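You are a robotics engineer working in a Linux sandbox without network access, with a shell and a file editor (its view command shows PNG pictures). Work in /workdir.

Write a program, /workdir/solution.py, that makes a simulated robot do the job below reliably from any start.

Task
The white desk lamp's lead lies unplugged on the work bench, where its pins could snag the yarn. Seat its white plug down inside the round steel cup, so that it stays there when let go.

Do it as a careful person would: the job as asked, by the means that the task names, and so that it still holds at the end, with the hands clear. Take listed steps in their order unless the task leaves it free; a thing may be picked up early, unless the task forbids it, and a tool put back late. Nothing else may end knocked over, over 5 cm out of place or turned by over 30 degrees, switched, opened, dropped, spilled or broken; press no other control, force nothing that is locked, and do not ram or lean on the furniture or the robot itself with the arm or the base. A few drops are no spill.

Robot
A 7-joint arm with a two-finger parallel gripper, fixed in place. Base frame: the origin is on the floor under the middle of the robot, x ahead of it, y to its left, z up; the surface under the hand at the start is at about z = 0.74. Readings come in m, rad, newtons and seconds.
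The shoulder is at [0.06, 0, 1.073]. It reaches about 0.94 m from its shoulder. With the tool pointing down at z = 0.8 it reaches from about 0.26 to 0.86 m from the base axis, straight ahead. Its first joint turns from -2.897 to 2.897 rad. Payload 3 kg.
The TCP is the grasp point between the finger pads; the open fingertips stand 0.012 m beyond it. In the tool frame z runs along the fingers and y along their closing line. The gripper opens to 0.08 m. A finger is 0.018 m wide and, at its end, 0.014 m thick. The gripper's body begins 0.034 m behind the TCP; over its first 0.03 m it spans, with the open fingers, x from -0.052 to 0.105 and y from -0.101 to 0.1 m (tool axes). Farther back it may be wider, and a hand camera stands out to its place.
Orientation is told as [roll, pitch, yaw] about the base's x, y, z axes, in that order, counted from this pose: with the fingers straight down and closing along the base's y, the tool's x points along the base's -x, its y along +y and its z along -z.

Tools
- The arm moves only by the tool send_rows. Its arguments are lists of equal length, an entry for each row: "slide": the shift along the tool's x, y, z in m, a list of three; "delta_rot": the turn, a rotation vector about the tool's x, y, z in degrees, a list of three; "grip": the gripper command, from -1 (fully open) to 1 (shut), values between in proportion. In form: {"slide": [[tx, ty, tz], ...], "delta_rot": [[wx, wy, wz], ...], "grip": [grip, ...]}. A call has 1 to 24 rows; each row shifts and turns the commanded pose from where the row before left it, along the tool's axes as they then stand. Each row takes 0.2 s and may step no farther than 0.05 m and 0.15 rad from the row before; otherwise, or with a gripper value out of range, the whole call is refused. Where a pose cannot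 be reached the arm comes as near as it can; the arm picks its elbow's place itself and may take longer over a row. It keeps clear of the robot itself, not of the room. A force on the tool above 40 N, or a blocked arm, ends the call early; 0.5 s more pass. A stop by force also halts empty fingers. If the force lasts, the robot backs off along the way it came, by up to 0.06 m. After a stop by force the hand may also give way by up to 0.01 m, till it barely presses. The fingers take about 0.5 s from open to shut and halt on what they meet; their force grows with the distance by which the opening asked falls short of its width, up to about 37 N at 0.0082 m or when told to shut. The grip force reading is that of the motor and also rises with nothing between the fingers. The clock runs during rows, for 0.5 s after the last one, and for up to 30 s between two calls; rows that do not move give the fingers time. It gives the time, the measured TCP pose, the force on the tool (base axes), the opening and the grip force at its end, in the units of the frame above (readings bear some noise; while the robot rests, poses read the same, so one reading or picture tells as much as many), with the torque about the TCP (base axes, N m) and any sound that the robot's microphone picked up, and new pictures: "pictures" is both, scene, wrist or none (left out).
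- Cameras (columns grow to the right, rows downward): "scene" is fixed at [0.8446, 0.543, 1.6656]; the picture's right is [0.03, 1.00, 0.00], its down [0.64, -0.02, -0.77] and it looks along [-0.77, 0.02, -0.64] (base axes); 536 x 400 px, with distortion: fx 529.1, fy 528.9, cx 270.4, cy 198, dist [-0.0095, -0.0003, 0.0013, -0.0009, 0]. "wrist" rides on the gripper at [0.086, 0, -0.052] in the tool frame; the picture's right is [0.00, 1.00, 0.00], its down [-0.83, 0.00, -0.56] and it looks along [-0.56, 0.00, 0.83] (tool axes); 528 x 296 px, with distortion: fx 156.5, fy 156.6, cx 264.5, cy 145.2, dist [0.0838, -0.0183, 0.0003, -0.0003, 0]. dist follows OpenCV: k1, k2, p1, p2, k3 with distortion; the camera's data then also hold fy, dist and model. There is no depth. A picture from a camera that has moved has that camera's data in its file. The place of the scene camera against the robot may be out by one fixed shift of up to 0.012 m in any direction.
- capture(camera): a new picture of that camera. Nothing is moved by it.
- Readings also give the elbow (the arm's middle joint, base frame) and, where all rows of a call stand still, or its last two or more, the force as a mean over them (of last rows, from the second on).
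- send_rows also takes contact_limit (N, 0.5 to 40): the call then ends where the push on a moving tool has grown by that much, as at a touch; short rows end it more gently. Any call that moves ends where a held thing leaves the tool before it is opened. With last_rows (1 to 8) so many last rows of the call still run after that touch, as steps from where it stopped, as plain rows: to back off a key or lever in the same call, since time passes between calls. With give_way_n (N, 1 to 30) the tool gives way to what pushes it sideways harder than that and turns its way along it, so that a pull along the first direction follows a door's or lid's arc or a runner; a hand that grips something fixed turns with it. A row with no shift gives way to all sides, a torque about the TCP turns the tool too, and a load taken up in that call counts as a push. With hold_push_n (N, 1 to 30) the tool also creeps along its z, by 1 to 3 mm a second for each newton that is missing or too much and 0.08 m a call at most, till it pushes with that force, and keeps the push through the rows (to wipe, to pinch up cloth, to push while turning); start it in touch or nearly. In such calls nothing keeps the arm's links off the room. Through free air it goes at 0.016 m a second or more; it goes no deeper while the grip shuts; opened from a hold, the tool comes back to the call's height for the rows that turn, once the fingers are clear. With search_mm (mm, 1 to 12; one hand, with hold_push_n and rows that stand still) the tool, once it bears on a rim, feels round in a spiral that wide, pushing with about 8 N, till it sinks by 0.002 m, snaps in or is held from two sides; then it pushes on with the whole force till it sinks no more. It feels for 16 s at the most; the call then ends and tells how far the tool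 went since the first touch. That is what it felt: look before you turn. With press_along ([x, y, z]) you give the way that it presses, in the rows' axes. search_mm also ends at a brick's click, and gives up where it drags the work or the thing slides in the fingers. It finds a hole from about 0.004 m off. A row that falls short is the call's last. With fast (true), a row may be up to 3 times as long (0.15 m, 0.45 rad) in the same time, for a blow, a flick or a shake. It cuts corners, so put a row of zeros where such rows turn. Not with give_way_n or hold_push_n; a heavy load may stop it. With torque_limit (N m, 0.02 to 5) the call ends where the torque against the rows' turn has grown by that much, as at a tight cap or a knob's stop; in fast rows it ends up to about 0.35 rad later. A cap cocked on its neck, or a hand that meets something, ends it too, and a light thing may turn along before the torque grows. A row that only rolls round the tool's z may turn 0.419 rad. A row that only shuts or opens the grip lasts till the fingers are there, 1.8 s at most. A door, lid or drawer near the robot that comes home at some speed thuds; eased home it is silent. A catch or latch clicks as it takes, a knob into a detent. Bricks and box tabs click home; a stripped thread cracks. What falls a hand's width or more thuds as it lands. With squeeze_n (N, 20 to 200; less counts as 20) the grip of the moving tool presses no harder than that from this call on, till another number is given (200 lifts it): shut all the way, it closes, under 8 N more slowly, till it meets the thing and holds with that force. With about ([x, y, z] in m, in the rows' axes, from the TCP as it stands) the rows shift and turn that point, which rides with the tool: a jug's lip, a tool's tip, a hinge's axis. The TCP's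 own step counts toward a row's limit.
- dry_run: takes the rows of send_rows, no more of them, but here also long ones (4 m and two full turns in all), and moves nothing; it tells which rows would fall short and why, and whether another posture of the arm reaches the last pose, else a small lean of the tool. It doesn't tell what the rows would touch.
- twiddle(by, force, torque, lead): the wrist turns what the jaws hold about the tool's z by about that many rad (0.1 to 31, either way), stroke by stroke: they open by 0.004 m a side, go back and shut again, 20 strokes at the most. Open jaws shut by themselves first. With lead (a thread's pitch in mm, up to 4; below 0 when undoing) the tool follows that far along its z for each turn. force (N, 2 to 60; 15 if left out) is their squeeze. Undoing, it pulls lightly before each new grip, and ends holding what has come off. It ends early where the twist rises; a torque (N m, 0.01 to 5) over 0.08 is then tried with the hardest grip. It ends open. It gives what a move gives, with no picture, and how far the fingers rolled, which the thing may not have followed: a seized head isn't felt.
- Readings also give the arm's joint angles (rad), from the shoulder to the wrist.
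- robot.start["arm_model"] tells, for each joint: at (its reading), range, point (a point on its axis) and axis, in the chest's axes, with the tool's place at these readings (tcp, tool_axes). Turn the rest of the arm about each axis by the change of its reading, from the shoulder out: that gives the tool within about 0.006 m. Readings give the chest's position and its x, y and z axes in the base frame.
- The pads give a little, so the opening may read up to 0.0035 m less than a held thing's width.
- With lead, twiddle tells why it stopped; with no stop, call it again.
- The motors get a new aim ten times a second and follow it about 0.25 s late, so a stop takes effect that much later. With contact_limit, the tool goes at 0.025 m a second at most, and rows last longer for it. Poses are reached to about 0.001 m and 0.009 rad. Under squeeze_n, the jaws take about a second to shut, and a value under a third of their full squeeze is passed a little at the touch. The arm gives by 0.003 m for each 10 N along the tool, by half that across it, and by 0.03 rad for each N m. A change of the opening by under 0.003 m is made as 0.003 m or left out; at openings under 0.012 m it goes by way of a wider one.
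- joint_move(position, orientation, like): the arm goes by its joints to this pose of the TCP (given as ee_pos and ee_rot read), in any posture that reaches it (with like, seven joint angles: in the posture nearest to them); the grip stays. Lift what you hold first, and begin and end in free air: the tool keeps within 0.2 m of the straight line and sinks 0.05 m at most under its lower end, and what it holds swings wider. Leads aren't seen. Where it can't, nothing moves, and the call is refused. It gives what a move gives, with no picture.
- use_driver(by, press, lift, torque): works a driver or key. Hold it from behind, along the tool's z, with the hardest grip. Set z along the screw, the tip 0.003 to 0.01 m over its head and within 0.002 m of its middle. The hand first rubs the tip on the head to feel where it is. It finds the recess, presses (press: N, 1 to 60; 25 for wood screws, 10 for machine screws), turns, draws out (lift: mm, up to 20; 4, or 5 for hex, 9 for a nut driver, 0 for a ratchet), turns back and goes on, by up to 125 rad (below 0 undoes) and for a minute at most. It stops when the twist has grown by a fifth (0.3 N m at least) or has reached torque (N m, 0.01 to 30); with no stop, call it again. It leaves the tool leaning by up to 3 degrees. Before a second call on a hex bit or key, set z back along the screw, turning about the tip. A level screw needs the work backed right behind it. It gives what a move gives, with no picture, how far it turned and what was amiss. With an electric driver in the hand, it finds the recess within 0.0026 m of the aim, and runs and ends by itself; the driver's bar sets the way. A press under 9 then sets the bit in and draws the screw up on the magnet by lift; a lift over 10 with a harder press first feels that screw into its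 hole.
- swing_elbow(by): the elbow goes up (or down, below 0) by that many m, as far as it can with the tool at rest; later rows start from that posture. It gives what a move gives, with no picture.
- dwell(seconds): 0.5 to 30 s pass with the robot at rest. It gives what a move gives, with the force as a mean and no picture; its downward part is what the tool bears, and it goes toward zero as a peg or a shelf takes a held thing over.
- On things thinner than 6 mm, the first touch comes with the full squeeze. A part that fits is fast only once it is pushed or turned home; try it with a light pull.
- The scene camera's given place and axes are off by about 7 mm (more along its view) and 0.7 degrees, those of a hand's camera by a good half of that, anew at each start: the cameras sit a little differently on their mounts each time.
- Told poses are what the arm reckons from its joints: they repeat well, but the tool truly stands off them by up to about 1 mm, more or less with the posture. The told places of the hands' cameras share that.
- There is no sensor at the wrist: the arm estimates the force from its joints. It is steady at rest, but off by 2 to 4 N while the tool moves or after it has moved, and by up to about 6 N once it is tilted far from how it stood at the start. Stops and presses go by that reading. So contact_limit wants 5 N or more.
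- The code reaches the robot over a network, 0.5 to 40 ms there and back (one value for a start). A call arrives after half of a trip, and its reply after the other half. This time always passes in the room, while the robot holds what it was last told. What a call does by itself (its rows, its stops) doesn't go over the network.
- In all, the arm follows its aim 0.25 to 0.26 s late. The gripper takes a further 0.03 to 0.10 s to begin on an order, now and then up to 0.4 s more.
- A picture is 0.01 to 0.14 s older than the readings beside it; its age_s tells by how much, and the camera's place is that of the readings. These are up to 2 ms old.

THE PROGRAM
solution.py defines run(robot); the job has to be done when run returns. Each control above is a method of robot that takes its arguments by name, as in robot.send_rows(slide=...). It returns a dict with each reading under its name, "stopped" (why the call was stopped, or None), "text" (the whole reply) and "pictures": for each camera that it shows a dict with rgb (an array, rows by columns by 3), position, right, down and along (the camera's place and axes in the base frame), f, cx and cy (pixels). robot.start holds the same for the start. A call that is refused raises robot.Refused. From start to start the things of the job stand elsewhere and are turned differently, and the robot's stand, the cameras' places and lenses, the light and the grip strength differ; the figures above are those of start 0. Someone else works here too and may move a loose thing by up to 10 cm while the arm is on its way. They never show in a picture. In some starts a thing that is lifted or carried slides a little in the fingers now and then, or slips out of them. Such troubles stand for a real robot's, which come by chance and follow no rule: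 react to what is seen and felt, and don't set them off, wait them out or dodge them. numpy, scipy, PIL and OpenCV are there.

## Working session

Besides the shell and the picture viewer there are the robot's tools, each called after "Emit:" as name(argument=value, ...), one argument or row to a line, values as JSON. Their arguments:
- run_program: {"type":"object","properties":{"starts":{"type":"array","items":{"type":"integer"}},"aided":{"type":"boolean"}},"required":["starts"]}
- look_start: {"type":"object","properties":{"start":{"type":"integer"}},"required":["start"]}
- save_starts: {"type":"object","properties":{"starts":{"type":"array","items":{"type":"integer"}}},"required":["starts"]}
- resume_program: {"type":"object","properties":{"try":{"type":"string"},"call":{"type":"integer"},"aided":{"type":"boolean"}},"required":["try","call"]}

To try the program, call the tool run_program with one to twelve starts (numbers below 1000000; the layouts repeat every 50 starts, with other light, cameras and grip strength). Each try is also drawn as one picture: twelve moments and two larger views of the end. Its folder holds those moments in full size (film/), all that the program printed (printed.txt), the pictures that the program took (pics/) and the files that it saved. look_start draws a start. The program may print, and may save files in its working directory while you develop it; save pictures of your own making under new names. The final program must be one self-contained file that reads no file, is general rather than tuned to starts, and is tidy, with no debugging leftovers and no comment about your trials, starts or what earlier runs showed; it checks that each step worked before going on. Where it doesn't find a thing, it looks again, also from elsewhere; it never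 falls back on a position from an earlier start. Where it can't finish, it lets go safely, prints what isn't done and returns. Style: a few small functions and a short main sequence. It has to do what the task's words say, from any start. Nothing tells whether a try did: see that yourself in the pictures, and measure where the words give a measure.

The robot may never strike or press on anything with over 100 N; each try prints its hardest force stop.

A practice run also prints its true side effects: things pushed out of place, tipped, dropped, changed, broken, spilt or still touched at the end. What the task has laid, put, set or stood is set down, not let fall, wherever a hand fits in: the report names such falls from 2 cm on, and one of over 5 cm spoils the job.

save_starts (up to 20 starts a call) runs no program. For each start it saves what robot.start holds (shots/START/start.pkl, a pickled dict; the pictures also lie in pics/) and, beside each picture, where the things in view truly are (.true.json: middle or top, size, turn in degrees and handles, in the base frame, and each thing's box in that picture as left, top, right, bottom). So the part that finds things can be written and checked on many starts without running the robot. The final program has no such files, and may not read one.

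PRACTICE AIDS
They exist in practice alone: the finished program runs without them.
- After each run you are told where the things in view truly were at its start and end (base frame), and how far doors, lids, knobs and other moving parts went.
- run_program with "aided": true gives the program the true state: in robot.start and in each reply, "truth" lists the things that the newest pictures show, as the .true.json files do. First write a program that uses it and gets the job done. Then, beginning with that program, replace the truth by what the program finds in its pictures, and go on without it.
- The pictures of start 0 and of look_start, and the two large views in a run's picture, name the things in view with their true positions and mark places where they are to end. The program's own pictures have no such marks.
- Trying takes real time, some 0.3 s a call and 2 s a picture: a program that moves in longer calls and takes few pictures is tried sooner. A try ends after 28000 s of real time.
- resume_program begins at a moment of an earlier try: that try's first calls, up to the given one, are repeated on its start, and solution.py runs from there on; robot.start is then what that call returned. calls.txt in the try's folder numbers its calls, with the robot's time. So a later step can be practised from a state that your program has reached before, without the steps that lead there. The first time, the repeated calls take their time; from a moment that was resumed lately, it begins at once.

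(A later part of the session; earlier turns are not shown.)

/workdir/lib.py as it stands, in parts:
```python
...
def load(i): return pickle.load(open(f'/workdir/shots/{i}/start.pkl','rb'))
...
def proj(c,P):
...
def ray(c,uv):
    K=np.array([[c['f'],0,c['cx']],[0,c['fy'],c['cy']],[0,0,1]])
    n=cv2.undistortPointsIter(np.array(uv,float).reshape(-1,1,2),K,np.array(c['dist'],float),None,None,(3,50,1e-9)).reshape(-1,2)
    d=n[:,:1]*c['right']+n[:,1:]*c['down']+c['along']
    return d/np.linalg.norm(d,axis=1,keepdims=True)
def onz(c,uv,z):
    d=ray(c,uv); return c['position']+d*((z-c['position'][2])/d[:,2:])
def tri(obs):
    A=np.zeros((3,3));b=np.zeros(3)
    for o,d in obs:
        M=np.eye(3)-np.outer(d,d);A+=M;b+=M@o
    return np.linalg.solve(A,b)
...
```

View /workdir/tmp/z.png

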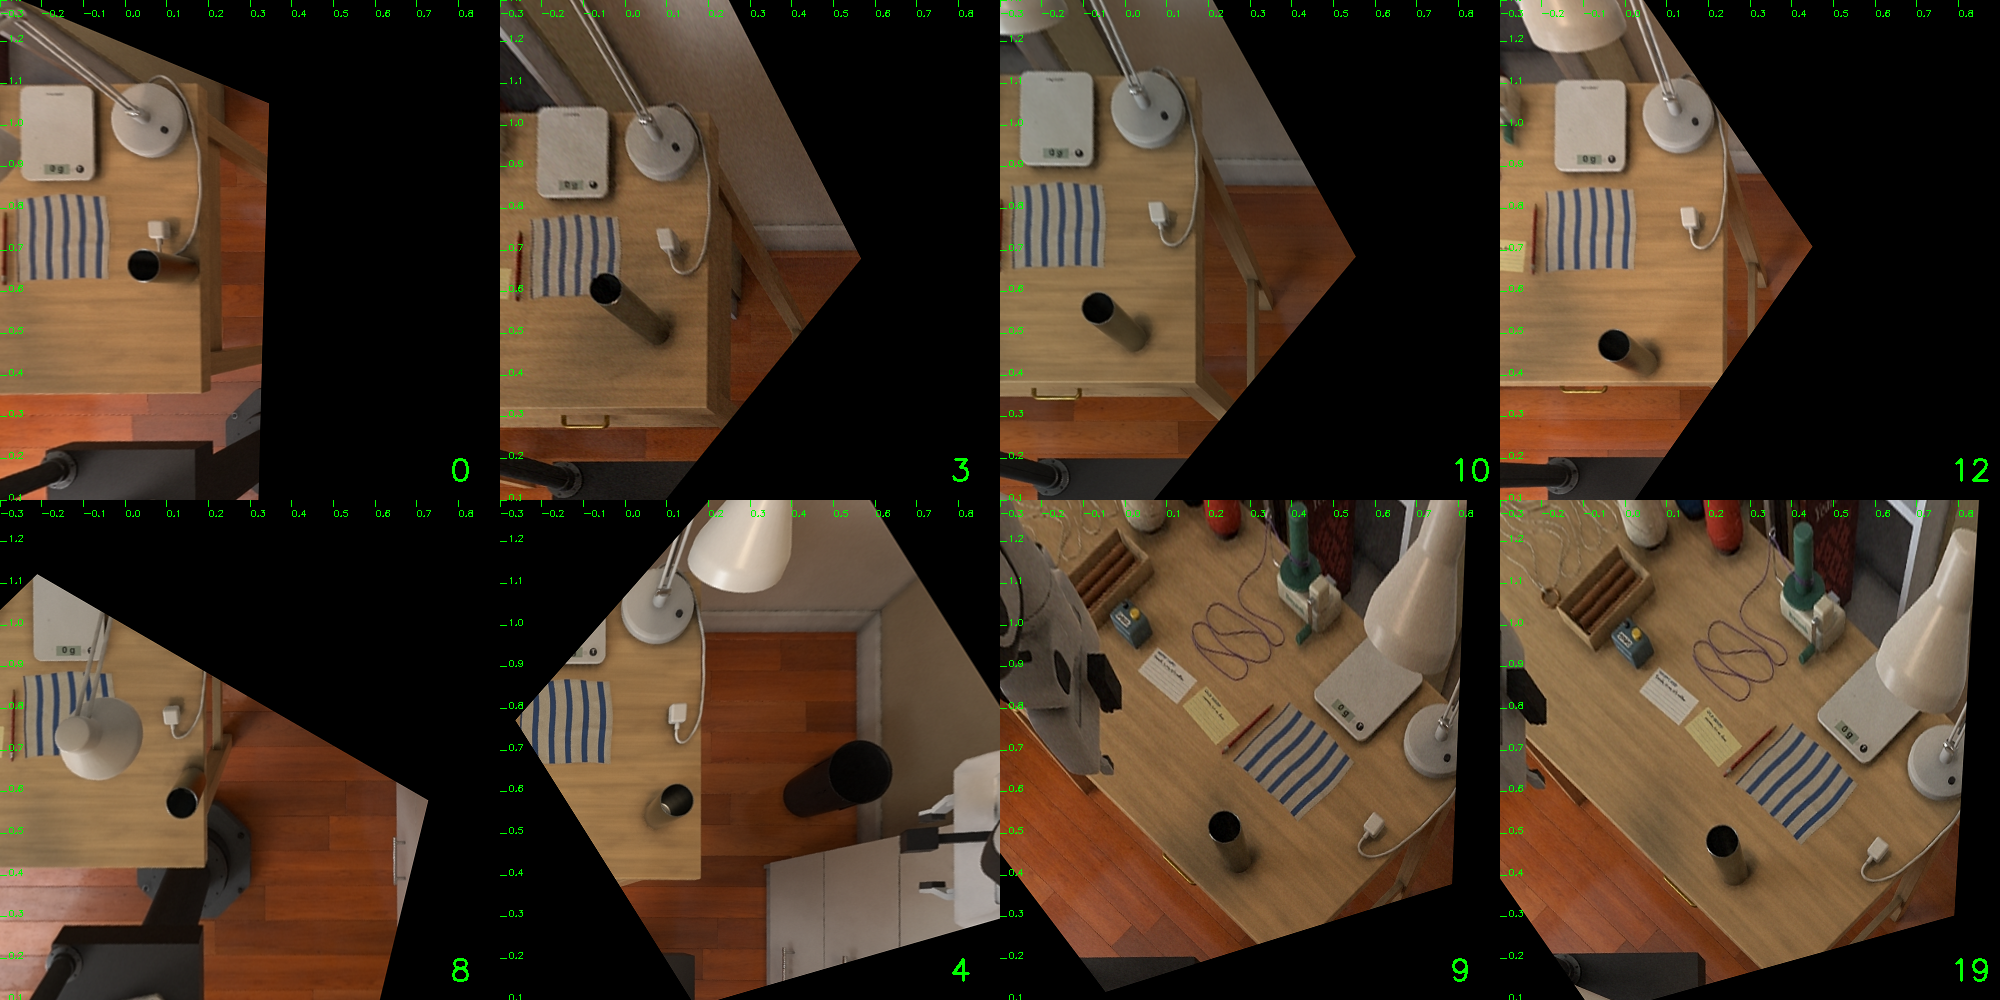

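```bash
cd /workdir; python3 -c "
from lib import *
ims=[]
for i in [4,8,10,13,15,28]:
  c=load(i)['pictures']['scene'];print(i,c['position'])
  im=cv2.resize(c['rgb'][...,::-1],None,fx=1.25,fy=1.25)
  for k in range(0,536,50):
    cv2.putText(im,str(k),(int(k*1.25),10),0,.35,(0,255,0));cv2.putText(im,str(k),(0,int(k*1.25)),0,.35,(0,255,0))
  ims.append(im)
cv2.imwrite('tmp/z.png',np.vstack([np.hstack(ims[i:i+3]) for i in range(0,len(ims),3)]))
"
```

```text
4 [-0.2222  0.3152  1.5712]
8 [0.3914 1.0938 1.8505]
10 [ 0.642  -0.0489  1.681 ]
13 [-0.2907  0.8585  1.5051]
15 [0.4744 0.5001 1.4743]
28 [-0.3876  0.3079  1.5547]
```

View /workdir/tmp/z.png

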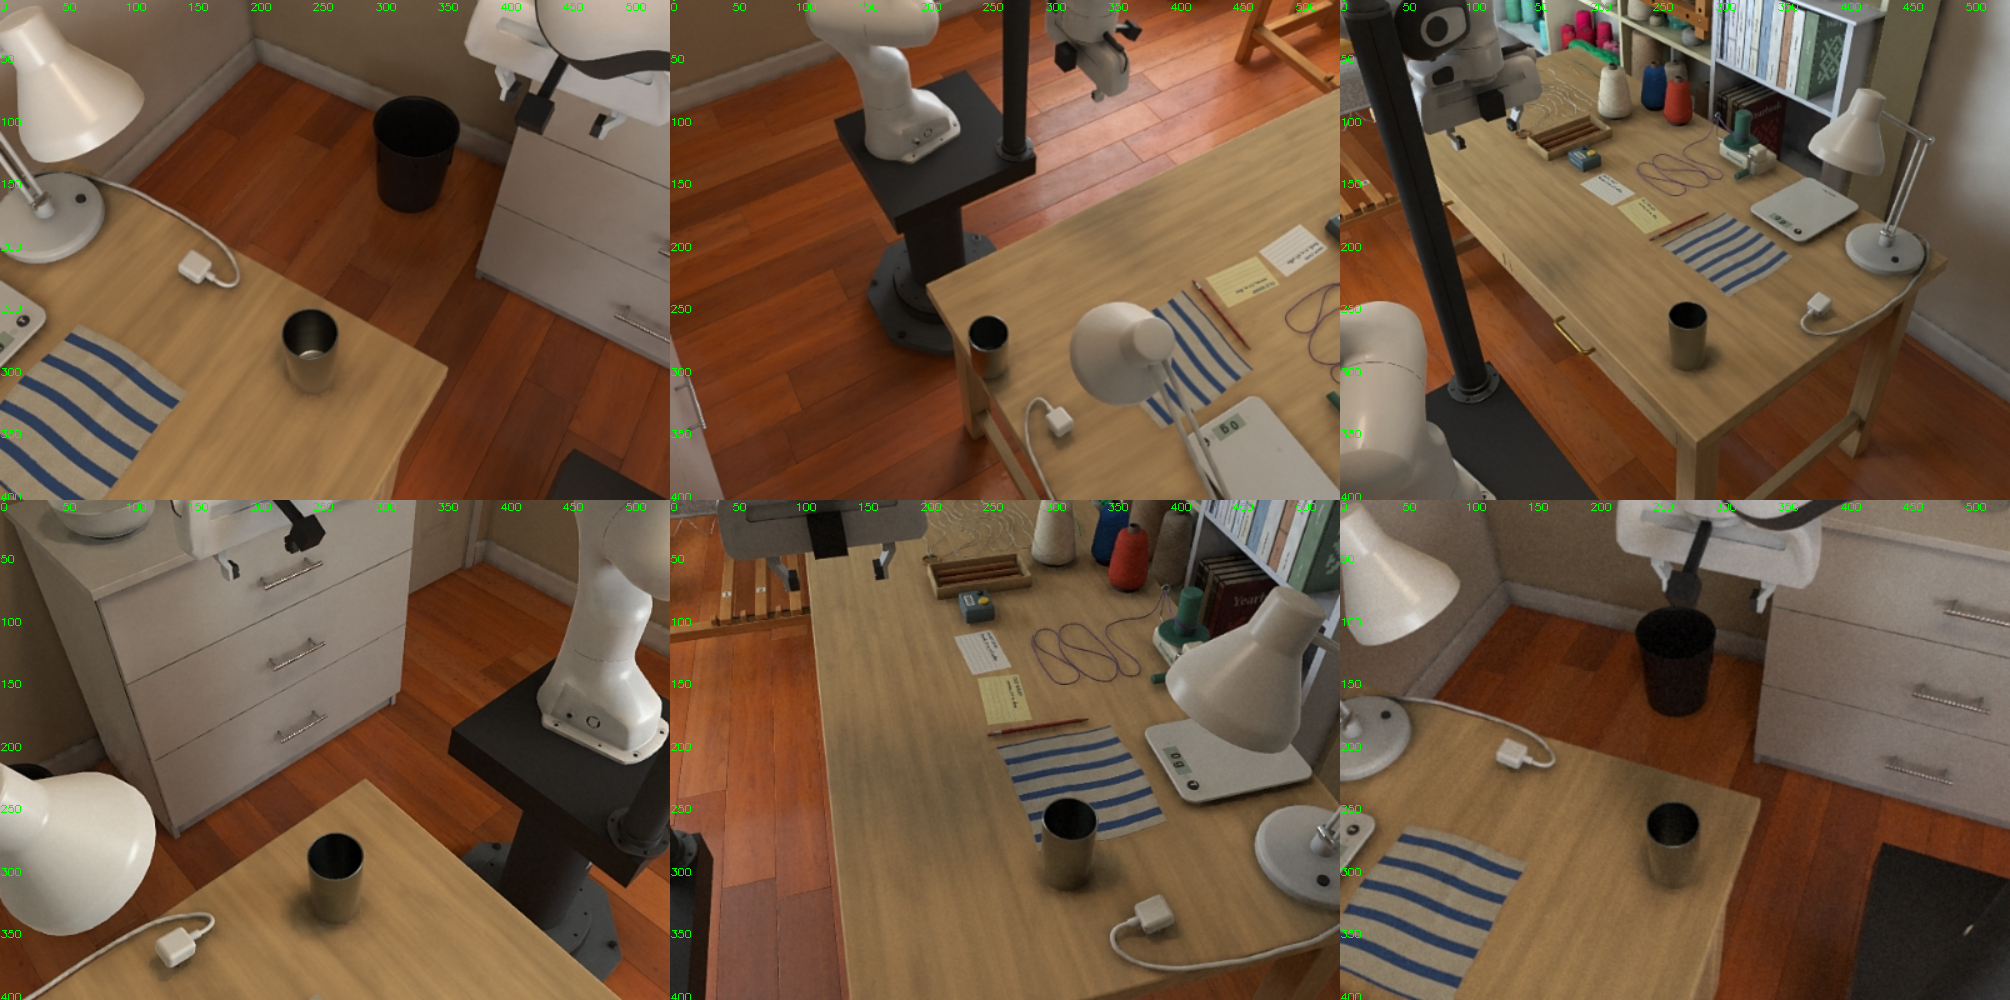

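```bash
cd /workdir; python3 -c "
from lib import *
for o in ({4:(66,94),8:(360,282),10:(405,122),15:(452,160)},{4:(8,16),8:(386,274),10:(423,76),15:(502,80)}):
  print(tri([(load(i)['pictures']['scene']['position'],ray(load(i)['pictures']['scene'],uv)[0]) for i,uv in o.items()]))
c=load(10)['pictures']['scene']
print('post',onz(c,[(108,305)],0.74), 'lamp base', onz(c,[(436,197)],0.755))
"
cat > motion.py <<'E'
import numpy as np
from scipy.spatial.transform import Rotation as Rot
DOWN = np.diag([-1.0, 1.0, -1.0])
def unit(v): return np.asarray(v,float)/np.linalg.norm(v)
def pose(r): return np.array(r['ee_pos'],float), Rot.from_euler('xyz', r['ee_rot']).as_matrix() @ DOWN
def frame(cam_dir, lean=0.0):
    """tool x (camera side) along cam_dir angle; lean about tool y"""
    x=np.array([np.cos(cam_dir),np.sin(cam_dir),0]); z=np.array([0,0,-1.0])
    return np.column_stack([x,np.cross(z,x),z]) @ Rot.from_rotvec([0,lean,0]).as_matrix()
class Arm:
    def __init__(s,robot):
        s.robot=robot; s.r=robot.start; s.grip=-1.0
    def rows(s,p1,R1,step=0.03,turn=0.12):
        p,R=pose(s.r)
        w=Rot.from_matrix(R.T@R1).as_rotvec()
        n=int(max(1,np.ceil(np.linalg.norm(p1-p)/step),np.ceil(np.linalg.norm(w)/turn)))
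        dR=Rot.from_rotvec(w/n).as_matrix(); sl=[];ro=[]
        for i in range(n):
            sl.append((R.T@(p1-p)/n).tolist()); ro.append(np.degrees(w/n).tolist()); R=R@dR
        return sl,ro
    def go(s,p1,R1=None,step=0.03,turn=0.12,**kw):
        p1=np.array(p1,float)
        if R1 is None: R1=pose(s.r)[1]
        sl,ro=s.rows(p1,R1,step,turn)
        for i in range(0,len(sl),24):
            k=dict(kw)
            if i+24<len(sl): k.pop('pictures',None)
            s.r=s.robot.send_rows(slide=sl[i:i+24],delta_rot=ro[i:i+24],grip=[s.grip]*len(sl[i:i+24]),**k)
            if s.r['stopped']: print('STOP',s.r['stopped']);break
        p,R=pose(s.r)
        print('go',np.round(p1,4),'err',np.round(p-p1,4),np.round(Rot.from_matrix(R.T@R1).magnitude(),3),'F',s.r['wrist_force'],'w',s.r['grip_width'],'q',s.r['joint angles'])
        return s.r
    def jaws(s,width,n=1,**kw):
        s.grip=float(np.clip(1-width/0.04,-1,1))
        s.r=s.robot.send_rows(slide=[[0,0,0]]*n,delta_rot=[[0,0,0]]*n,grip=[s.grip]*n,**kw)
        print('jaws',s.r['grip_width'],s.r['gripper_force'],s.r['wrist_force'],s.r['stopped'])
        return s.r
E
cat > body.py <<'E'
def run(robot):
    a=Arm(robot)
    T={t['name']:t for t in robot.start['truth']['things']} if isinstance(robot.start['truth'],dict) else {t['name']:t for t in robot.start['truth']}
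    print(T)
    P=np.array(T['desk lamp plug']['centre'])
    yaw=np.radians(T['desk lamp plug']['yaw'])
    u=np.array([np.sin(yaw),-np.cos(yaw),0]); v=np.array([np.cos(yaw),np.sin(yaw),0])
    up=np.array([0,0,1.])
    ang=np.arctan2(u[1],u[0])
    a.go(P+0.2*u+0.25*up,frame(ang),pictures='both')
    a.go(P+0.05*u+0.16*up,frame(ang),pictures='both')
    a.go(P+0.01*u+0.06*up,frame(ang),pictures='both')
    a.go(P+0.03*u+0.06*up,frame(ang-np.pi/2),pictures='both')
    a.go(P+0.2*u+0.2*up,frame(ang),pictures='both')
    print(a.r['text'])
E
cat motion.py body.py > solution.py
```

```text
[0.0681 0.8308 1.0685]
[0.0655 0.8711 1.1699]
post [[-0.1828  0.1598  0.74  ]] lamp base [[0.0612 1.0283 0.755 ]]
```

Emit:
run_program(
  starts=[10],
  aided=true,
)

```text
start 10: the program ran to its end; ended at 8 s after 5 calls; force stops 0; side effects: none; picture: runs/004_start10/film.png
truly, at the start (base frame, m): desk lamp plug middle [0.11, 0.784, 0.761], turned 2.0 degrees; steel cup top [0.03, 0.504, 0.744], turned -96.0 degrees
truly, at the end (base frame, m): desk lamp plug middle [0.11, 0.784, 0.761], turned 2.0 degrees; steel cup top [0.03, 0.504, 0.744], turned -96.0 degrees; steel cup middle [0.03, 0.504, 0.798], turned -96.0 degrees; woven sample middle [-0.148, 0.777, 0.741], its own corners [[-0.256, 0.671, 0.742], [-0.039, 0.676, 0.741], [-0.043, 0.876, 0.741], [-0.26, 0.871, 0.741]], 100% lying open
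{'desk lamp plug': {'name': 'desk lamp plug', 'centre': [0.11, 0.784, 0.761], 'size': [0.036, 0.04, 0.043], 'yaw': 2.0, 'tilt': 15, 'foot_top_z': [0.735, 0.787]}, 'steel cup': {'name': 'steel cup', 'top': [0.03, 0.504, 0.744], 'size': [0.045, 0.045], 'yaw': -96.0}}
go [0.117  0.5841 1.011 ] err [-0.1098 -0.0774  0.0438] 0.468 F [0.1, 0.0, -0.1] w 0.0801 q [-0.126, -1.438, 1.199, 2.11, 1.258, 1.813, -0.295]
go [0.1117 0.734  0.921 ] err [-0.1047 -0.2275  0.1338] 0.47 F [0.4, 0.0, -0.1] w 0.0801 q [-0.124, -1.44, 1.199, 2.112, 1.258, 1.812, -0.293]
go [0.1103 0.774  0.821 ] err [-0.1033 -0.2675  0.2338] 0.47 F [0.4, -0.1, -0.1] w 0.0801 q [-0.124, -1.44, 1.199, 2.112, 1.258, 1.812, -0.293]
go [0.111 0.754 0.821] err [-0.104  -0.2475  0.2338] 1.101 F [0.4, 0.0, -0.1] w 0.0801 q [-0.124, -1.44, 1.199, 2.112, 1.258, 1.812, -0.293]
go [0.117  0.5841 0.961 ] err [-0.11   -0.0776  0.0938] 0.47 F [0.4, -0.1, -0.1] w 0.0801 q [-0.124, -1.44, 1.199, 2.112, 1.258, 1.812, -0.293]
time_s: 7.6
ee_pos: [0.007, 0.5065, 1.0548]
ee_rot: [-0.002, -0.003, 1.136]
wrist_force: [0.4, -0.1, -0.1]
ft_torque: [0.05, 0.13, 0.07]
grip_width: 0.0801
gripper_force: 0.0
joint angles: [-0.124, -1.44, 1.199, 2.112, 1.258, 1.812, -0.293]
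elbow: [-0.2371, 0.1152, 1.144]
out of reach, approached as far as the arm can: row 1 (row 1: the arm would meet the robot's body; short by 0.027 m and 0.07 rad)
joints allow a turn about the tool's z of: [0.175, -0.175]
chest position: [-0.0, 0.0, 1.0729]
chest axes: [[1.0, 0.0, 0.0], [0.0, 1.0, 0.0], [0.0, 0.0, 1.0]]
```

```bash
cd /workdir; cat >> motion.py <<'E'
    def jump(s,p1,R1):
        p1=np.array(p1,float)
        rpy=Rot.from_matrix(R1@DOWN).as_euler('xyz')
        az=np.arctan2(p1[1],p1[0]-0.06)
        q7=(az-rpy[2]+np.pi+0.8)%(2*np.pi)-np.pi-0.8
        s.r=s.robot.joint_move(position=p1.tolist(),orientation=rpy.tolist(),like=[az,0.3,0,1.8,0,1.05,q7])
        print('jump',p1,s.r['ee_pos'],s.r['joint angles'],s.r['stopped'])
E
cat > body.py <<'E'
def run(robot):
    a=Arm(robot)
    T={t['name']:t for t in robot.start['truth']['things']} if isinstance(robot.start['truth'],dict) else {t['name']:t for t in robot.start['truth']}
    P=np.array(T['desk lamp plug']['centre'])
    yaw=np.radians(T['desk lamp plug']['yaw'])
    u=np.array([np.sin(yaw),-np.cos(yaw),0]); v=np.array([np.cos(yaw),np.sin(yaw),0])
    up=np.array([0,0,1.])
    ang=np.arctan2(u[1],u[0])
    a.jump(P+0.25*u+0.25*up,frame(ang))
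    robot.capture(camera='wrist');robot.capture(camera='scene')
    a.go(P+0.12*u+0.13*up,frame(ang),pictures='both')
    a.go(P+0.05*u+0.05*up,frame(ang),pictures='both')
    a.go(P+0.05*u+0.05*up+0.03*v,frame(ang+np.pi/2),pictures='both')
    a.go(P+0.05*u+0.0*up+0.03*v,frame(ang+np.pi/2),pictures='both')
    a.go(P+0.05*u+0.05*up+0.03*v,frame(ang+np.pi/2))
    a.go(P+0.2*u+0.2*up,frame(ang),pictures='both')
    print(a.r['text'])
E
cat motion.py body.py > solution.py
```

```text
(no output)
```

Emit:
run_program(
  starts=[10],
  aided=true,
)

```text
start 10: the program crashed; ended at 0 s after 1 calls; force stops 0; side effects: none; picture: runs/005_start10/film.png
truly, at the start (base frame, m): desk lamp plug middle [0.11, 0.784, 0.761], turned 2.0 degrees; steel cup top [0.03, 0.504, 0.744], turned -96.0 degrees
truly, at the end (base frame, m): desk lamp plug middle [0.11, 0.784, 0.761], turned 2.0 degrees; steel cup top [0.03, 0.504, 0.744], turned -96.0 degrees
Traceback (most recent call last):
  File "solution.py", line 53, in run
    a.jump(P+0.25*u+0.25*up,frame(ang))
    ~~~~~~^^^^^^^^^^^^^^^^^^^^^^^^^^^^^
  File "solution.py", line 43, in jump
    s.r=s.robot.joint_move(position=p1.tolist(),orientation=rpy.tolist(),like=[az,0.3,0,1.8,0,1.05,q7])
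        ~~~~~~~~~~~~~~~~~~^^^^^^^^^^^^^^^^^^^^^^^^^^^^^^^^^^^^^^^^^^^^^^^^^^^^^^^^^^^^^^^^^^^^^^^^^^^^^
Refused: it found no way there; nothing moved
```

```bash
cd /workdir; python3 - <<'E'
s=open('body.py').read()
s=s.replace("    a.jump(P+0.25*u+0.25*up,frame(ang))\n","""    a.go(P+0.32*u+0.35*up)
    try:
        a.jump(P+0.32*u+0.35*up,frame(ang))
    except robot.Refused as e:
        print('refused',e)
        a.go(P+0.32*u+0.35*up,frame(ang))
""")
open('body.py','w').write(s)
E
cat motion.py body.py > solution.py
```

```text
(no output)
```

Emit:
run_program(
  starts=[10],
  aided=true,
)

```text
start 10: the program ran to its end; ended at 10 s after 11 calls; force stops 0; side effects: none; picture: runs/006_start10/film.png
truly, at the start (base frame, m): desk lamp plug middle [0.11, 0.784, 0.761], turned 2.0 degrees; steel cup top [0.03, 0.504, 0.744], turned -96.0 degrees
truly, at the end (base frame, m): desk lamp plug middle [0.11, 0.784, 0.761], turned 2.0 degrees; steel cup top [0.03, 0.504, 0.744], turned -96.0 degrees; steel cup middle [0.03, 0.504, 0.798], turned -96.0 degrees; woven sample middle [-0.148, 0.777, 0.741], its own corners [[-0.256, 0.671, 0.742], [-0.039, 0.676, 0.741], [-0.043, 0.876, 0.741], [-0.26, 0.871, 0.741]], 100% lying open
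go [0.1212 0.4642 1.111 ] err [-0.1981 -0.076   0.0242] 0.004 F [-1.3, 0.1, -0.5] w 0.0801 q [0.297, -1.368, 0.958, 2.262, 1.005, 1.885, 1.021]
refused it found no way there; nothing moved
go [0.1212 0.4642 1.111 ] err [-0.1832 -0.0699  0.0228] 1.485 F [0.5, 0.1, -0.1] w 0.0801 q [0.066, -1.609, 0.892, 2.232, 1.143, 2.124, 0.747]
go [0.1142 0.6641 0.891 ] err [-0.1032 -0.1578  0.1427] 0.869 F [0.0, -1.2, -0.5] w 0.0801 q [-0.12, -1.447, 1.239, 2.136, 1.278, 1.784, 0.096]
go [0.1117 0.734  0.811 ] err [-0.1008 -0.228   0.2228] 0.871 F [-0.2, -1.3, -0.8] w 0.0801 q [-0.117, -1.449, 1.237, 2.14, 1.279, 1.78, 0.099]
go [0.1417 0.7351 0.811 ] err [-0.1308 -0.2291  0.2228] 2.441 F [-0.2, -1.3, -0.9] w 0.0801 q [-0.117, -1.449, 1.237, 2.14, 1.279, 1.78, 0.099]
go [0.1417 0.7351 0.761 ] err [-0.1308 -0.2291  0.2728] 2.441 F [-0.1, -1.3, -0.9] w 0.0801 q [-0.117, -1.449, 1.237, 2.14, 1.279, 1.78, 0.099]
go [0.1417 0.7351 0.811 ] err [-0.1308 -0.2291  0.2228] 2.441 F [-0.2, -1.3, -0.9] w 0.0801 q [-0.117, -1.449, 1.237, 2.14, 1.279, 1.78, 0.099]
go [0.117  0.5841 0.961 ] err [-0.1061 -0.0781  0.0728] 0.871 F [-0.2, -1.3, -0.9] w 0.0801 q [-0.117, -1.449, 1.237, 2.14, 1.279, 1.78, 0.099]
time_s: 10.3
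ee_pos: [0.0109, 0.506, 1.0338]
ee_rot: [-0.003, 0.002, 0.735]
wrist_force: [-0.2, -1.3, -0.9]
ft_torque: [0.18, 0.04, -0.13]
grip_width: 0.0801
gripper_force: 0.1
joint angles: [-0.117, -1.449, 1.237, 2.14, 1.279, 1.78, 0.099]
elbow: [-0.239, 0.1141, 1.1379]
out of reach, approached as far as the arm can: row 1 (row 1: the arm would meet the robot's body; short by 0.019 m and 0.105 rad)
joints allow a turn about the tool's z of: [1.396, -0.175]
chest position: [-0.0, 0.0, 1.0729]
chest axes: [[1.0, 0.0, 0.0], [0.0, 1.0, 0.0], [0.0, 0.0, 1.0]]
```

View /workdir/runs/006_start10/film.png

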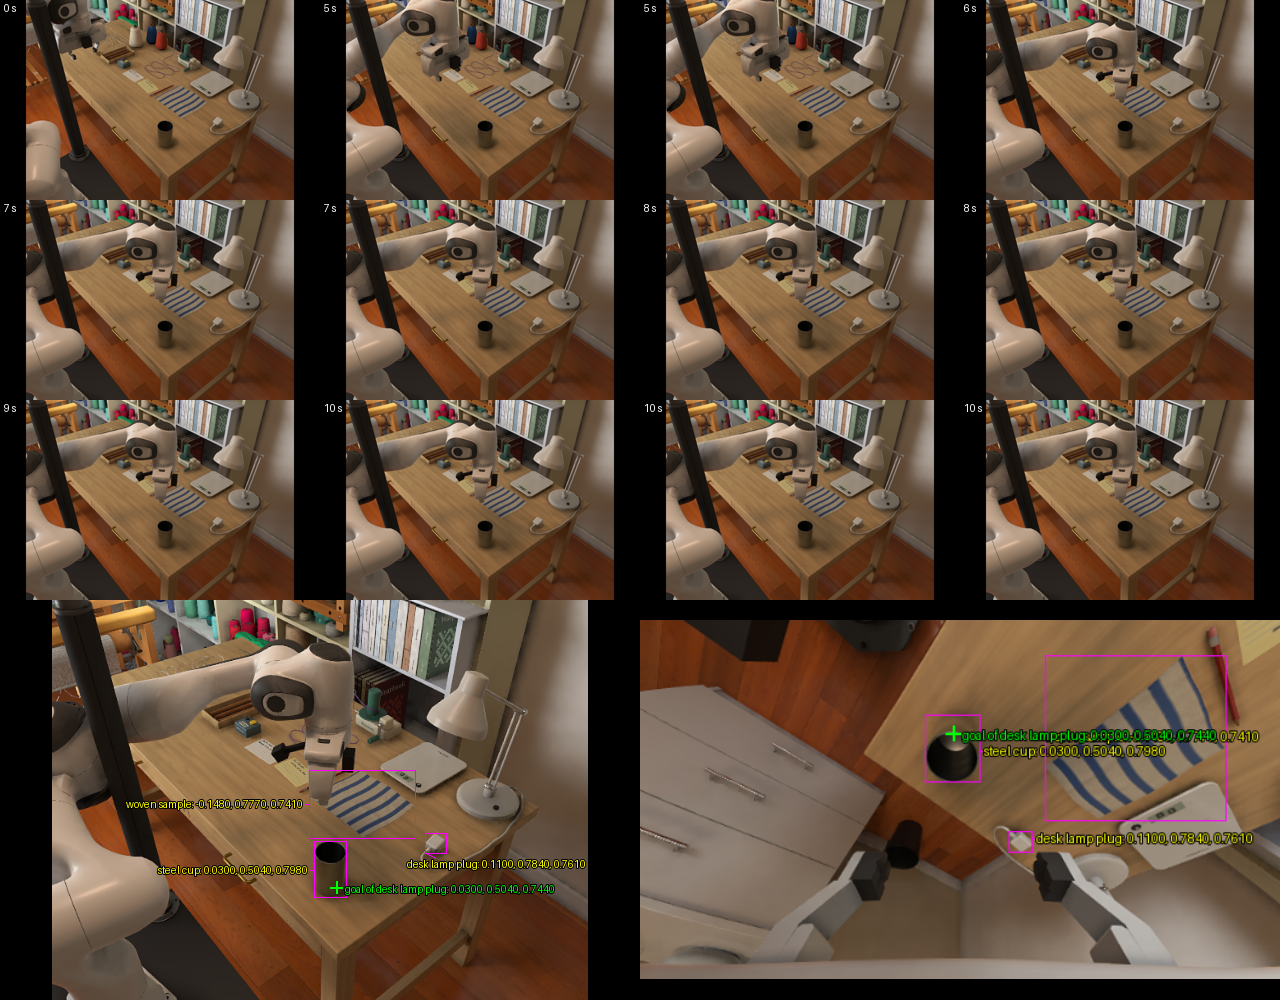

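```bash
cd /workdir; cat runs/006_start10/calls.txt | cut -c1-300; ls runs/006_start10/*; python3 -c "
from lib import *
print(load(10)['arm_model'])"
```

```text
1 3.1 s send_rows
2 4.7 s send_rows
3 4.7 s capture
4 4.7 s capture
5 6.5 s send_rows
6 7.2 s send_rows
7 8.0 s send_rows
8 8.8 s send_rows
9 9.5 s send_rows
10 10.3 s send_rows
runs/006_start10/calls.txt
runs/006_start10/film.png
runs/006_start10/printed.txt
runs/006_start10/solution.py

runs/006_start10/film:
00_0s.png
01_5s.png
02_5s.png
03_6s.png
04_7s.png
05_7s.png
06_8s.png
07_8s.png
08_9s.png
09_10s.png
10_10s.png
11_10s.png

runs/006_start10/pics:
000_scene.json
000_scene.png
000_wrist.json
000_wrist.png
004_wrist.json
004_wrist.png
005_scene.json
005_scene.png
006_scene.json
006_scene.png
006_wrist.json
006_wrist.png
007_scene.json
007_scene.png
007_wrist.json
007_wrist.png
008_scene.json
008_scene.png
008_wrist.json
008_wrist.png
009_scene.json
009_scene.png
009_wrist.json
009_wrist.png
011_scene.json
011_scene.png
011_wrist.json
011_wrist.png
{'at': [1.12975, -0.70023, 0.95522, 2.17503, 0.56217, 1.44496, 1.87518], 'range': [[-2.86234, 2.86234], [-1.72788, 1.72788], [-2.86234, 2.86234], [0.10472, 3.03687], [-2.86234, 2.86234], [-0.57596, 3.12414], [-3.64774, 2.07694]], 'point': [[0.06, 0.0, 0.0], [0.06, 0.0, 0.0], [-0.0269, -0.1841, 0.2416], [-0.0723, -0.1224, 0.2723], [-0.2304, 0.2365, 0.2925], [-0.2304, 0.2365, 0.2925], [-0.2569, 0.3201, 0.1852]], 'axis': [[0.0, 0.0, 1.0], [-0.9043, 0.4269, 0.0], [-0.2751, -0.5827, 0.7647], [-0.7887, -0.318, -0.5261], [-0.296, 0.9465, -0.1282], [-0.9545, -0.2981, 0.003], [-0.002, -0.0036, -1.0]], 'slides': [False, False, False, False, False, False, False], 'tcp': [-0.2571, 0.3198, 0.0852], 'tool_axes': [[-1.0, 0.0016, 0.002], [0.0016, 1.0, -0.0036], [-0.002, -0.0036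, -1.0]]}
```

```bash
cd /workdir; python3 -c "
import cv2,numpy as np
ims=[cv2.imread(f'shots/{i}/pics/000_wrist.png') for i in [0,1,3,8,10,12,14,15,18,24,26,29]]
cv2.imwrite(f'tmp/z.png',np.vstack([np.hstack(ims[i:i+3]) for i in range(0,len(ims),3)]))
ims=[cv2.imread(f'shots/{i}/pics/000_scene.png') for i in range(20,30)]
ims+=[cv2.imread('runs/006_start10/film/01_5s.png')[:400,:536],cv2.imread('runs/006_start10/film/03_6s.png')[:400,:536]]
cv2.imwrite(f'tmp/z2.png',np.vstack([np.hstack(ims[i:i+4]) for i in range(0,len(ims),4)]))
"
```

```text
(no output)
```

View /workdir/tmp/z.png

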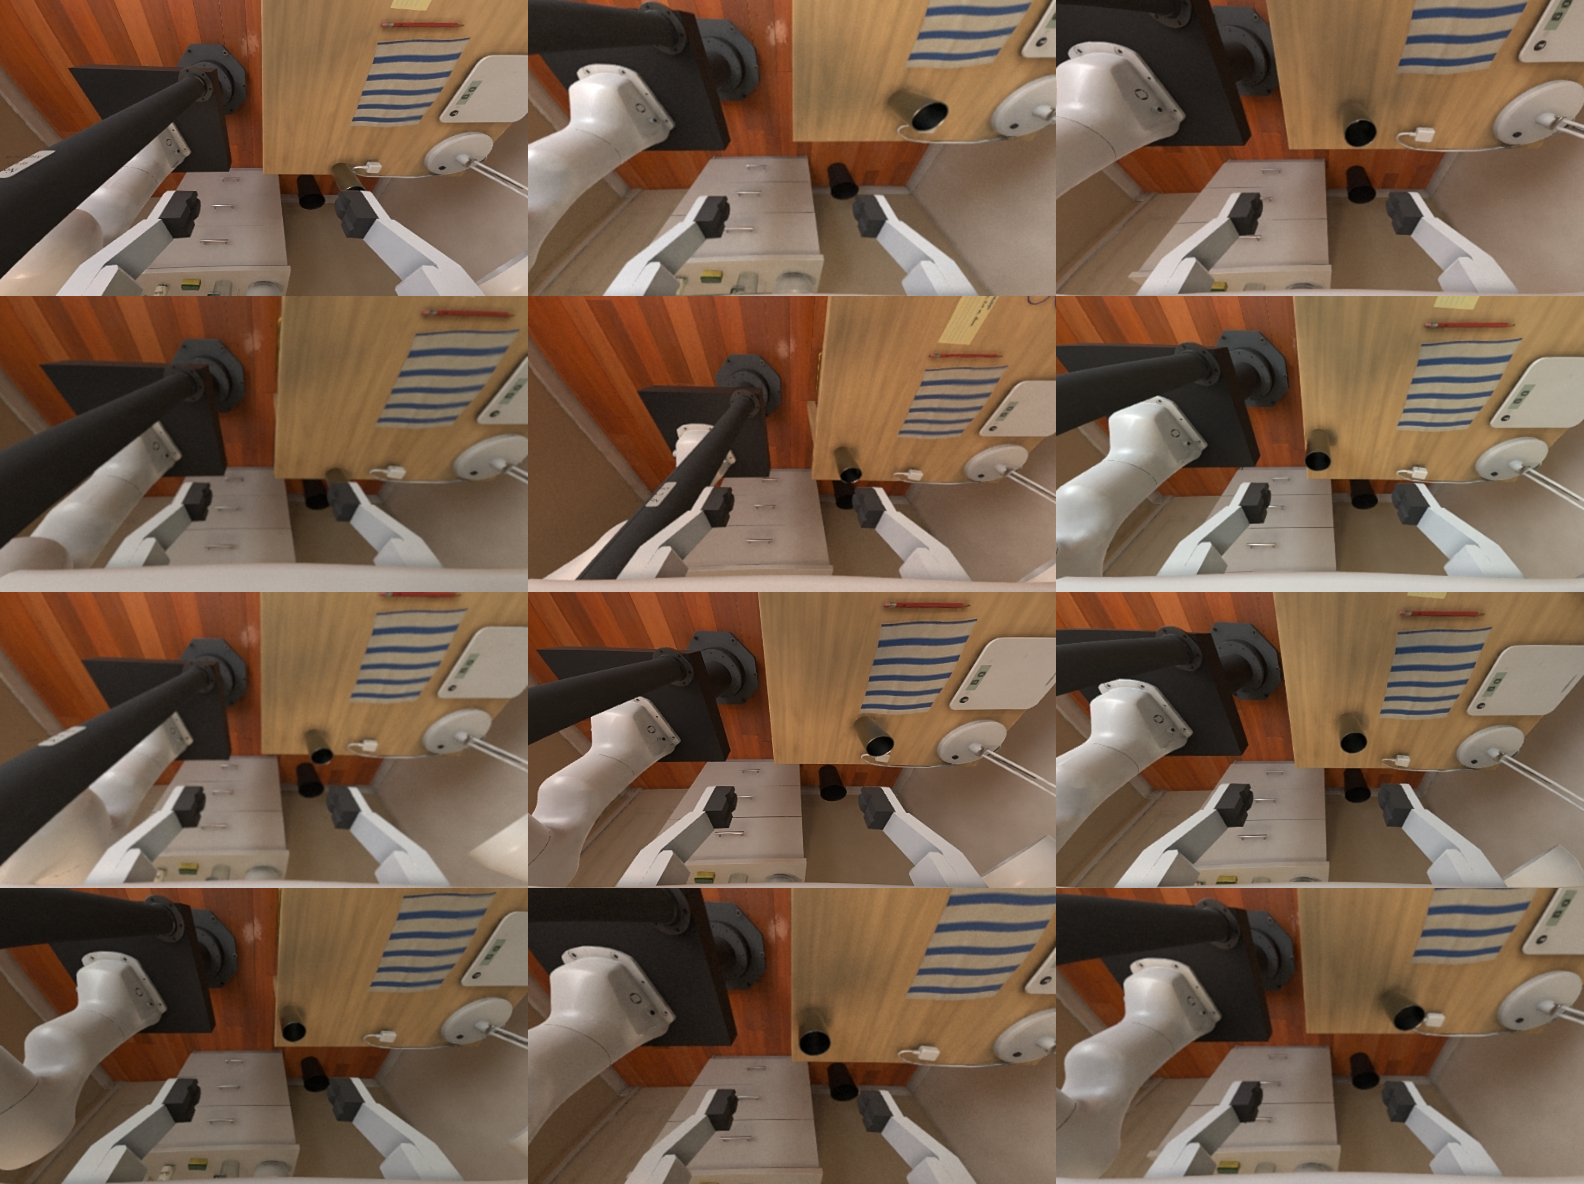

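View /workdir/tmp/z2.png

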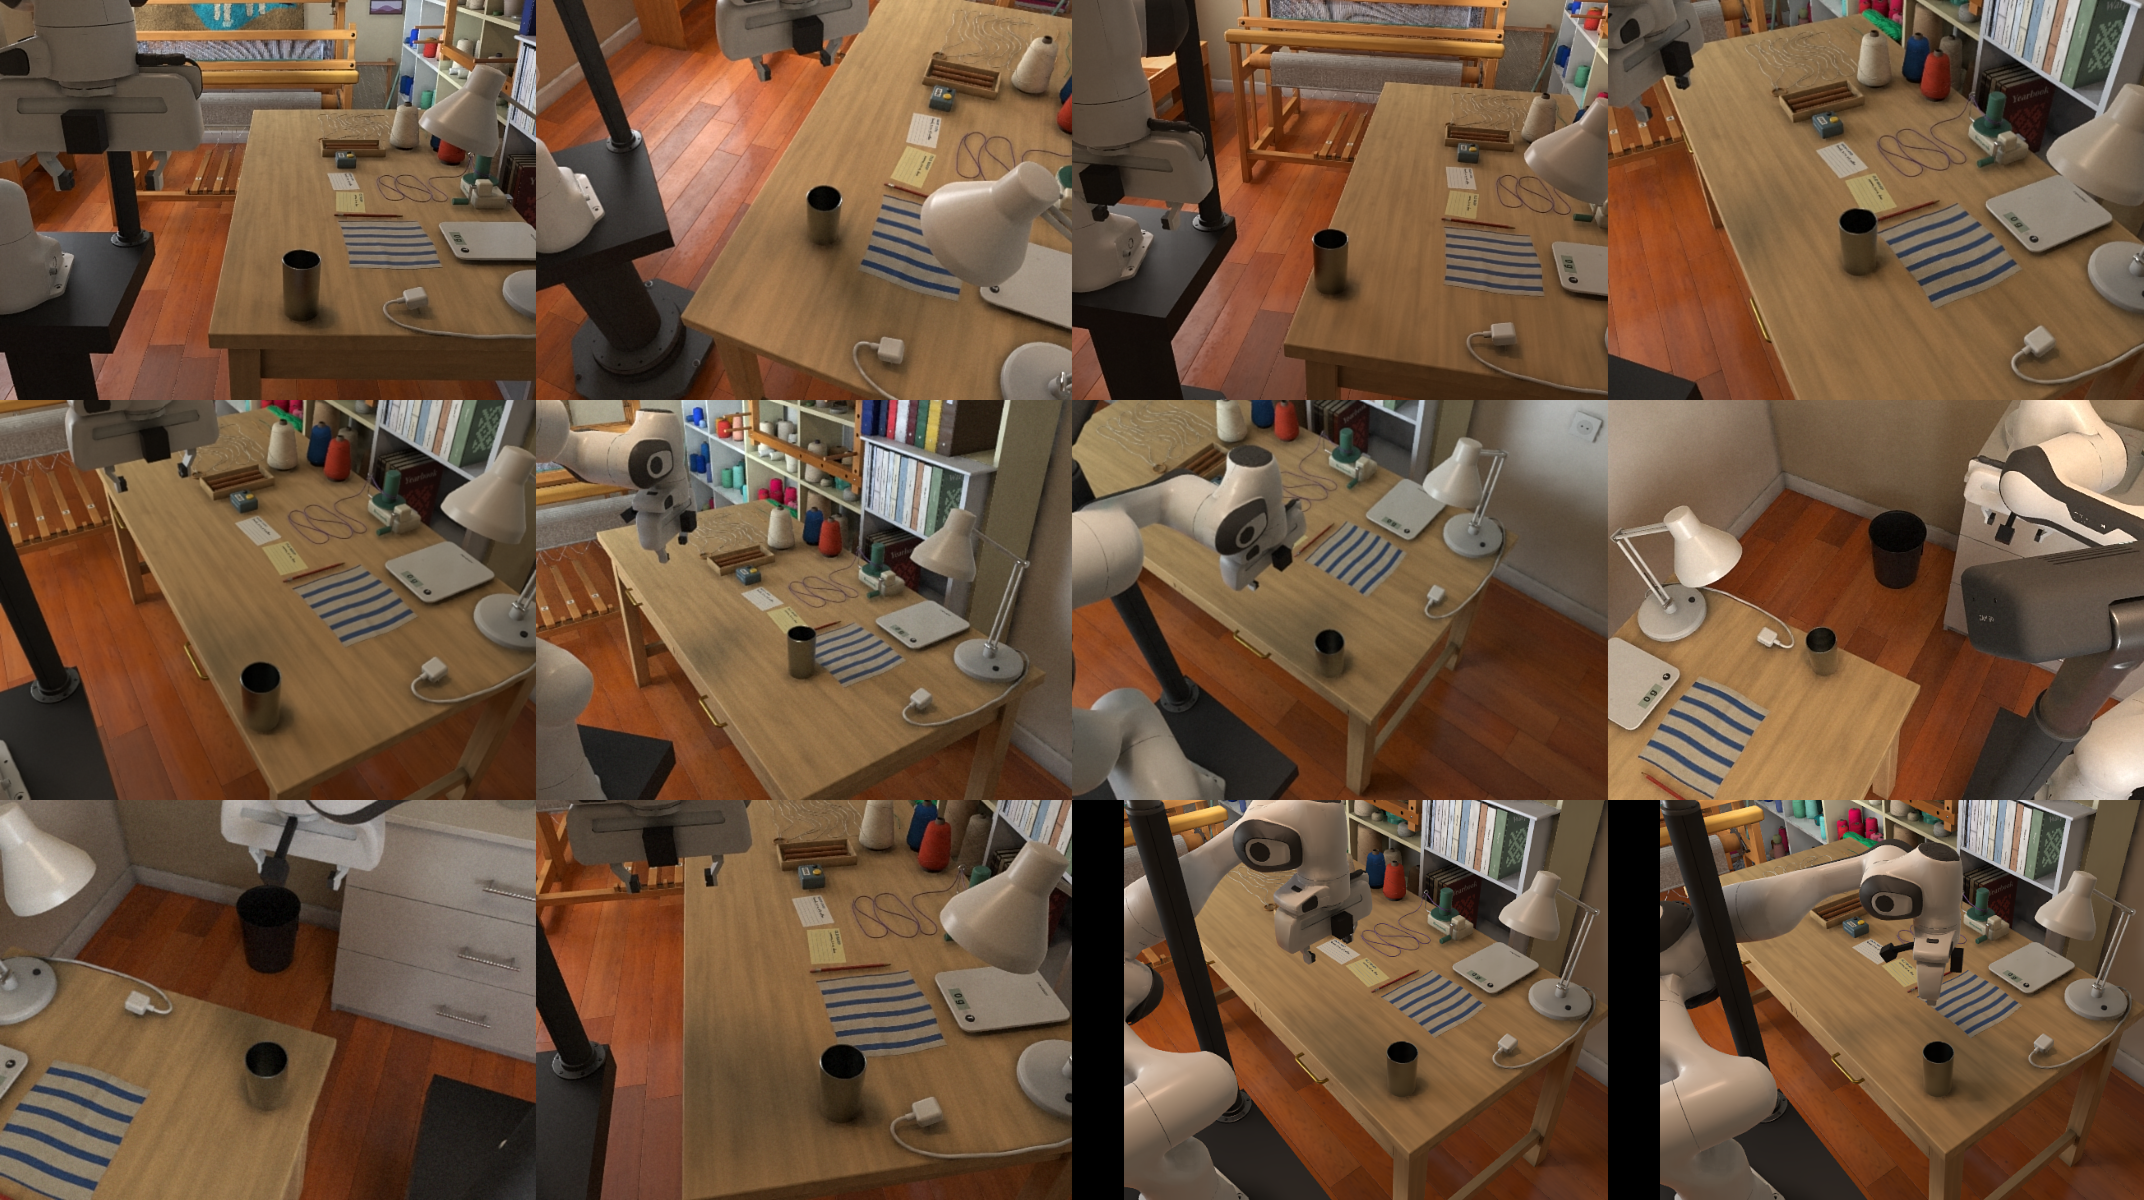

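```bash
cd /workdir; python3 -c "
from lib import *
o={0:(117,226),3:(80,320),8:(276,119),10:(108,305),12:(70,303),20:(130,238),21:(87,141),24:(55,283),29:(41,260)}
C={i:load(i)['pictures']['scene'] for i in range(30)}
p=tri([(C[i]['position'],ray(C[i],uv)[0]) for i,uv in o.items()]);print(p)
for i,uv in o.items(): print(i,proj(C[i],[p]),uv,onz(C[i],[uv],p[2]))
print(C[27]['position'])
for i in range(30):
  s=load(i);m=s['arm_model'];e=np.array(m['point'][3]);w=np.array(m['point'][4]);t=(0.165-e[1])/(w[1]-e[1])
  print(i,e,w,(e+t*(w-e))[0].round(3))
"
```

```text
[-0.183   0.1635  0.7215]
0 [[115.3047 224.0474]] (117, 226) [[-0.1756  0.1693  0.7215]]
3 [[ 84.1228 312.1052]] (80, 320) [[-0.1635  0.1466  0.7215]]
8 [[281.3674 112.6207]] (276, 119) [[-0.1564  0.1778  0.7215]]
10 [[111.0102 309.3713]] (108, 305) [[-0.199   0.1639  0.7215]]
12 [[ 71.5492 299.5286]] (70, 303) [[-0.1772  0.1583  0.7215]]
20 [[124.6674 242.3788]] (130, 238) [[-0.2048  0.1707  0.7215]]
21 [[ 88.0166 140.4128]] (87, 141) [[-0.1819  0.1606  0.7215]]
24 [[ 51.2788 287.0045]] (55, 283) [[-0.19    0.1718  0.7215]]
29 [[ 45.2609 269.3322]] (41, 260) [[-0.2078  0.1523  0.7215]]
[-0.4271  0.2326  1.8676]
0 [-0.0703 -0.104   0.2808] [-0.1833  0.2722  0.2836] -0.151
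1 [ 0.0002 -0.0231  0.3202] [-0.0634  0.3608  0.2672] -0.031
2 [0.0495 0.0086 0.3263] [0.1076 0.3935 0.2747] 0.073
3 [-0.0302 -0.0176  0.3134] [-0.0344  0.3656  0.2277] -0.032
4 [ 0.0574 -0.0037  0.3266] [0.2581 0.3251 0.2498] 0.16
5 [ 0.038  -0.1295  0.299 ] [0.2437 0.205  0.2891] 0.219
6 [0.0708 0.0624 0.3204] [0.1366 0.4323 0.206 ] 0.089
7 [-0.0073 -0.0678  0.3123] [-0.0262  0.3142  0.223 ] -0.019
8 [-0.1055 -0.1036  0.2618] [-0.1765  0.2806  0.221 ] -0.155
9 [ 0.0548 -0.0145  0.3262] [0.1344 0.351  0.2066] 0.094
10 [-0.0723 -0.1224  0.2723] [-0.2304  0.2365  0.2925] -0.199
11 [ 0.0096 -0.0378  0.3205] [0.3076 0.1908 0.2057] 0.274
12 [0.0302 0.0269 0.3241] [-0.1188  0.3793  0.2353] -0.028
13 [0.0847 0.0516 0.3216] [0.256  0.3968 0.2459] 0.141
14 [-0.023  -0.0869  0.3037] [-0.1658  0.2789  0.3077] -0.121
15 [0.0224 0.0386 0.3221] [-0.1337  0.3952  0.2697] -0.033
16 [ 0.0362 -0.0257  0.3247] [0.2747 0.2828 0.2771] 0.184
17 [0.0527 0.027  0.3254] [0.103  0.4009 0.2162] 0.071
18 [0.0098 0.0388 0.3204] [-0.1092  0.4086  0.2621] -0.031
19 [-0.0074 -0.0762  0.3103] [0.0274 0.3052 0.2233] 0.015
20 [0.0852 0.0262 0.3246] [0.3679 0.2952 0.2803] 0.231
21 [0.0811 0.0387 0.3236] [0.2709 0.3821 0.3066] 0.151
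22 [ 0.0415 -0.0202  0.3254] [0.2932 0.2682 0.2378] 0.203
23 [ 0.0073 -0.0383  0.32  ] [0.0527 0.3456 0.2501] 0.031
24 [ 0.0413 -0.058   0.3209] [-0.0597  0.3213  0.3068] -0.018
25 [ 0.036  -0.0247  0.3248] [0.0919 0.3493 0.2186] 0.064
26 [ 0.0034 -0.0533  0.3172] [-0.0435  0.3197  0.2032] -0.024
27 [ 0.016  -0.0828  0.3128] [0.236  0.2425 0.308 ] 0.184
28 [0.0582 0.0062 0.3265] [0.126  0.3886 0.2678] 0.086
29 [ 0.0427 -0.06    0.3206] [-0.0628  0.3139  0.2625] -0.021
```

```bash
cd /workdir; python3 -c "
from lib import *
ims=[]
for i,cn in [(0,'scene'),(3,'scene'),(8,'scene'),(10,'scene'),(27,'scene'),(26,'scene'),(0,'wrist'),(10,'wrist'),(8,'wrist')]:
  s=load(i);c=s['pictures'][cn];im=np.zeros((400,536,3),np.uint8);r=c['rgb'][...,::-1];im[:r.shape[0],:r.shape[1]]=r
  for z in np.arange(0.72,1.8,0.1):
    u=proj(c,[[-0.18,0.165,z]])[0];cv2.circle(im,tuple(int(a) for a in u),2,(0,255,0),-1);cv2.putText(im,'%.1f'%z,tuple(int(a) for a in u),0,.35,(0,255,255))
  P=np.array(s['arm_model']['point'])+[0,0,1.073]
  P=np.concatenate([np.linspace(P[k],P[k+1],10) for k in range(6)])
  for u in proj(c,P): cv2.circle(im,tuple(int(a) for a in u),2,(255,0,255),-1)
  ims.append(im)
cv2.imwrite('tmp/z.png',np.vstack([np.hstack(ims[i:i+3]) for i in range(0,len(ims),3)]))
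"
```

```text
(no output)
```

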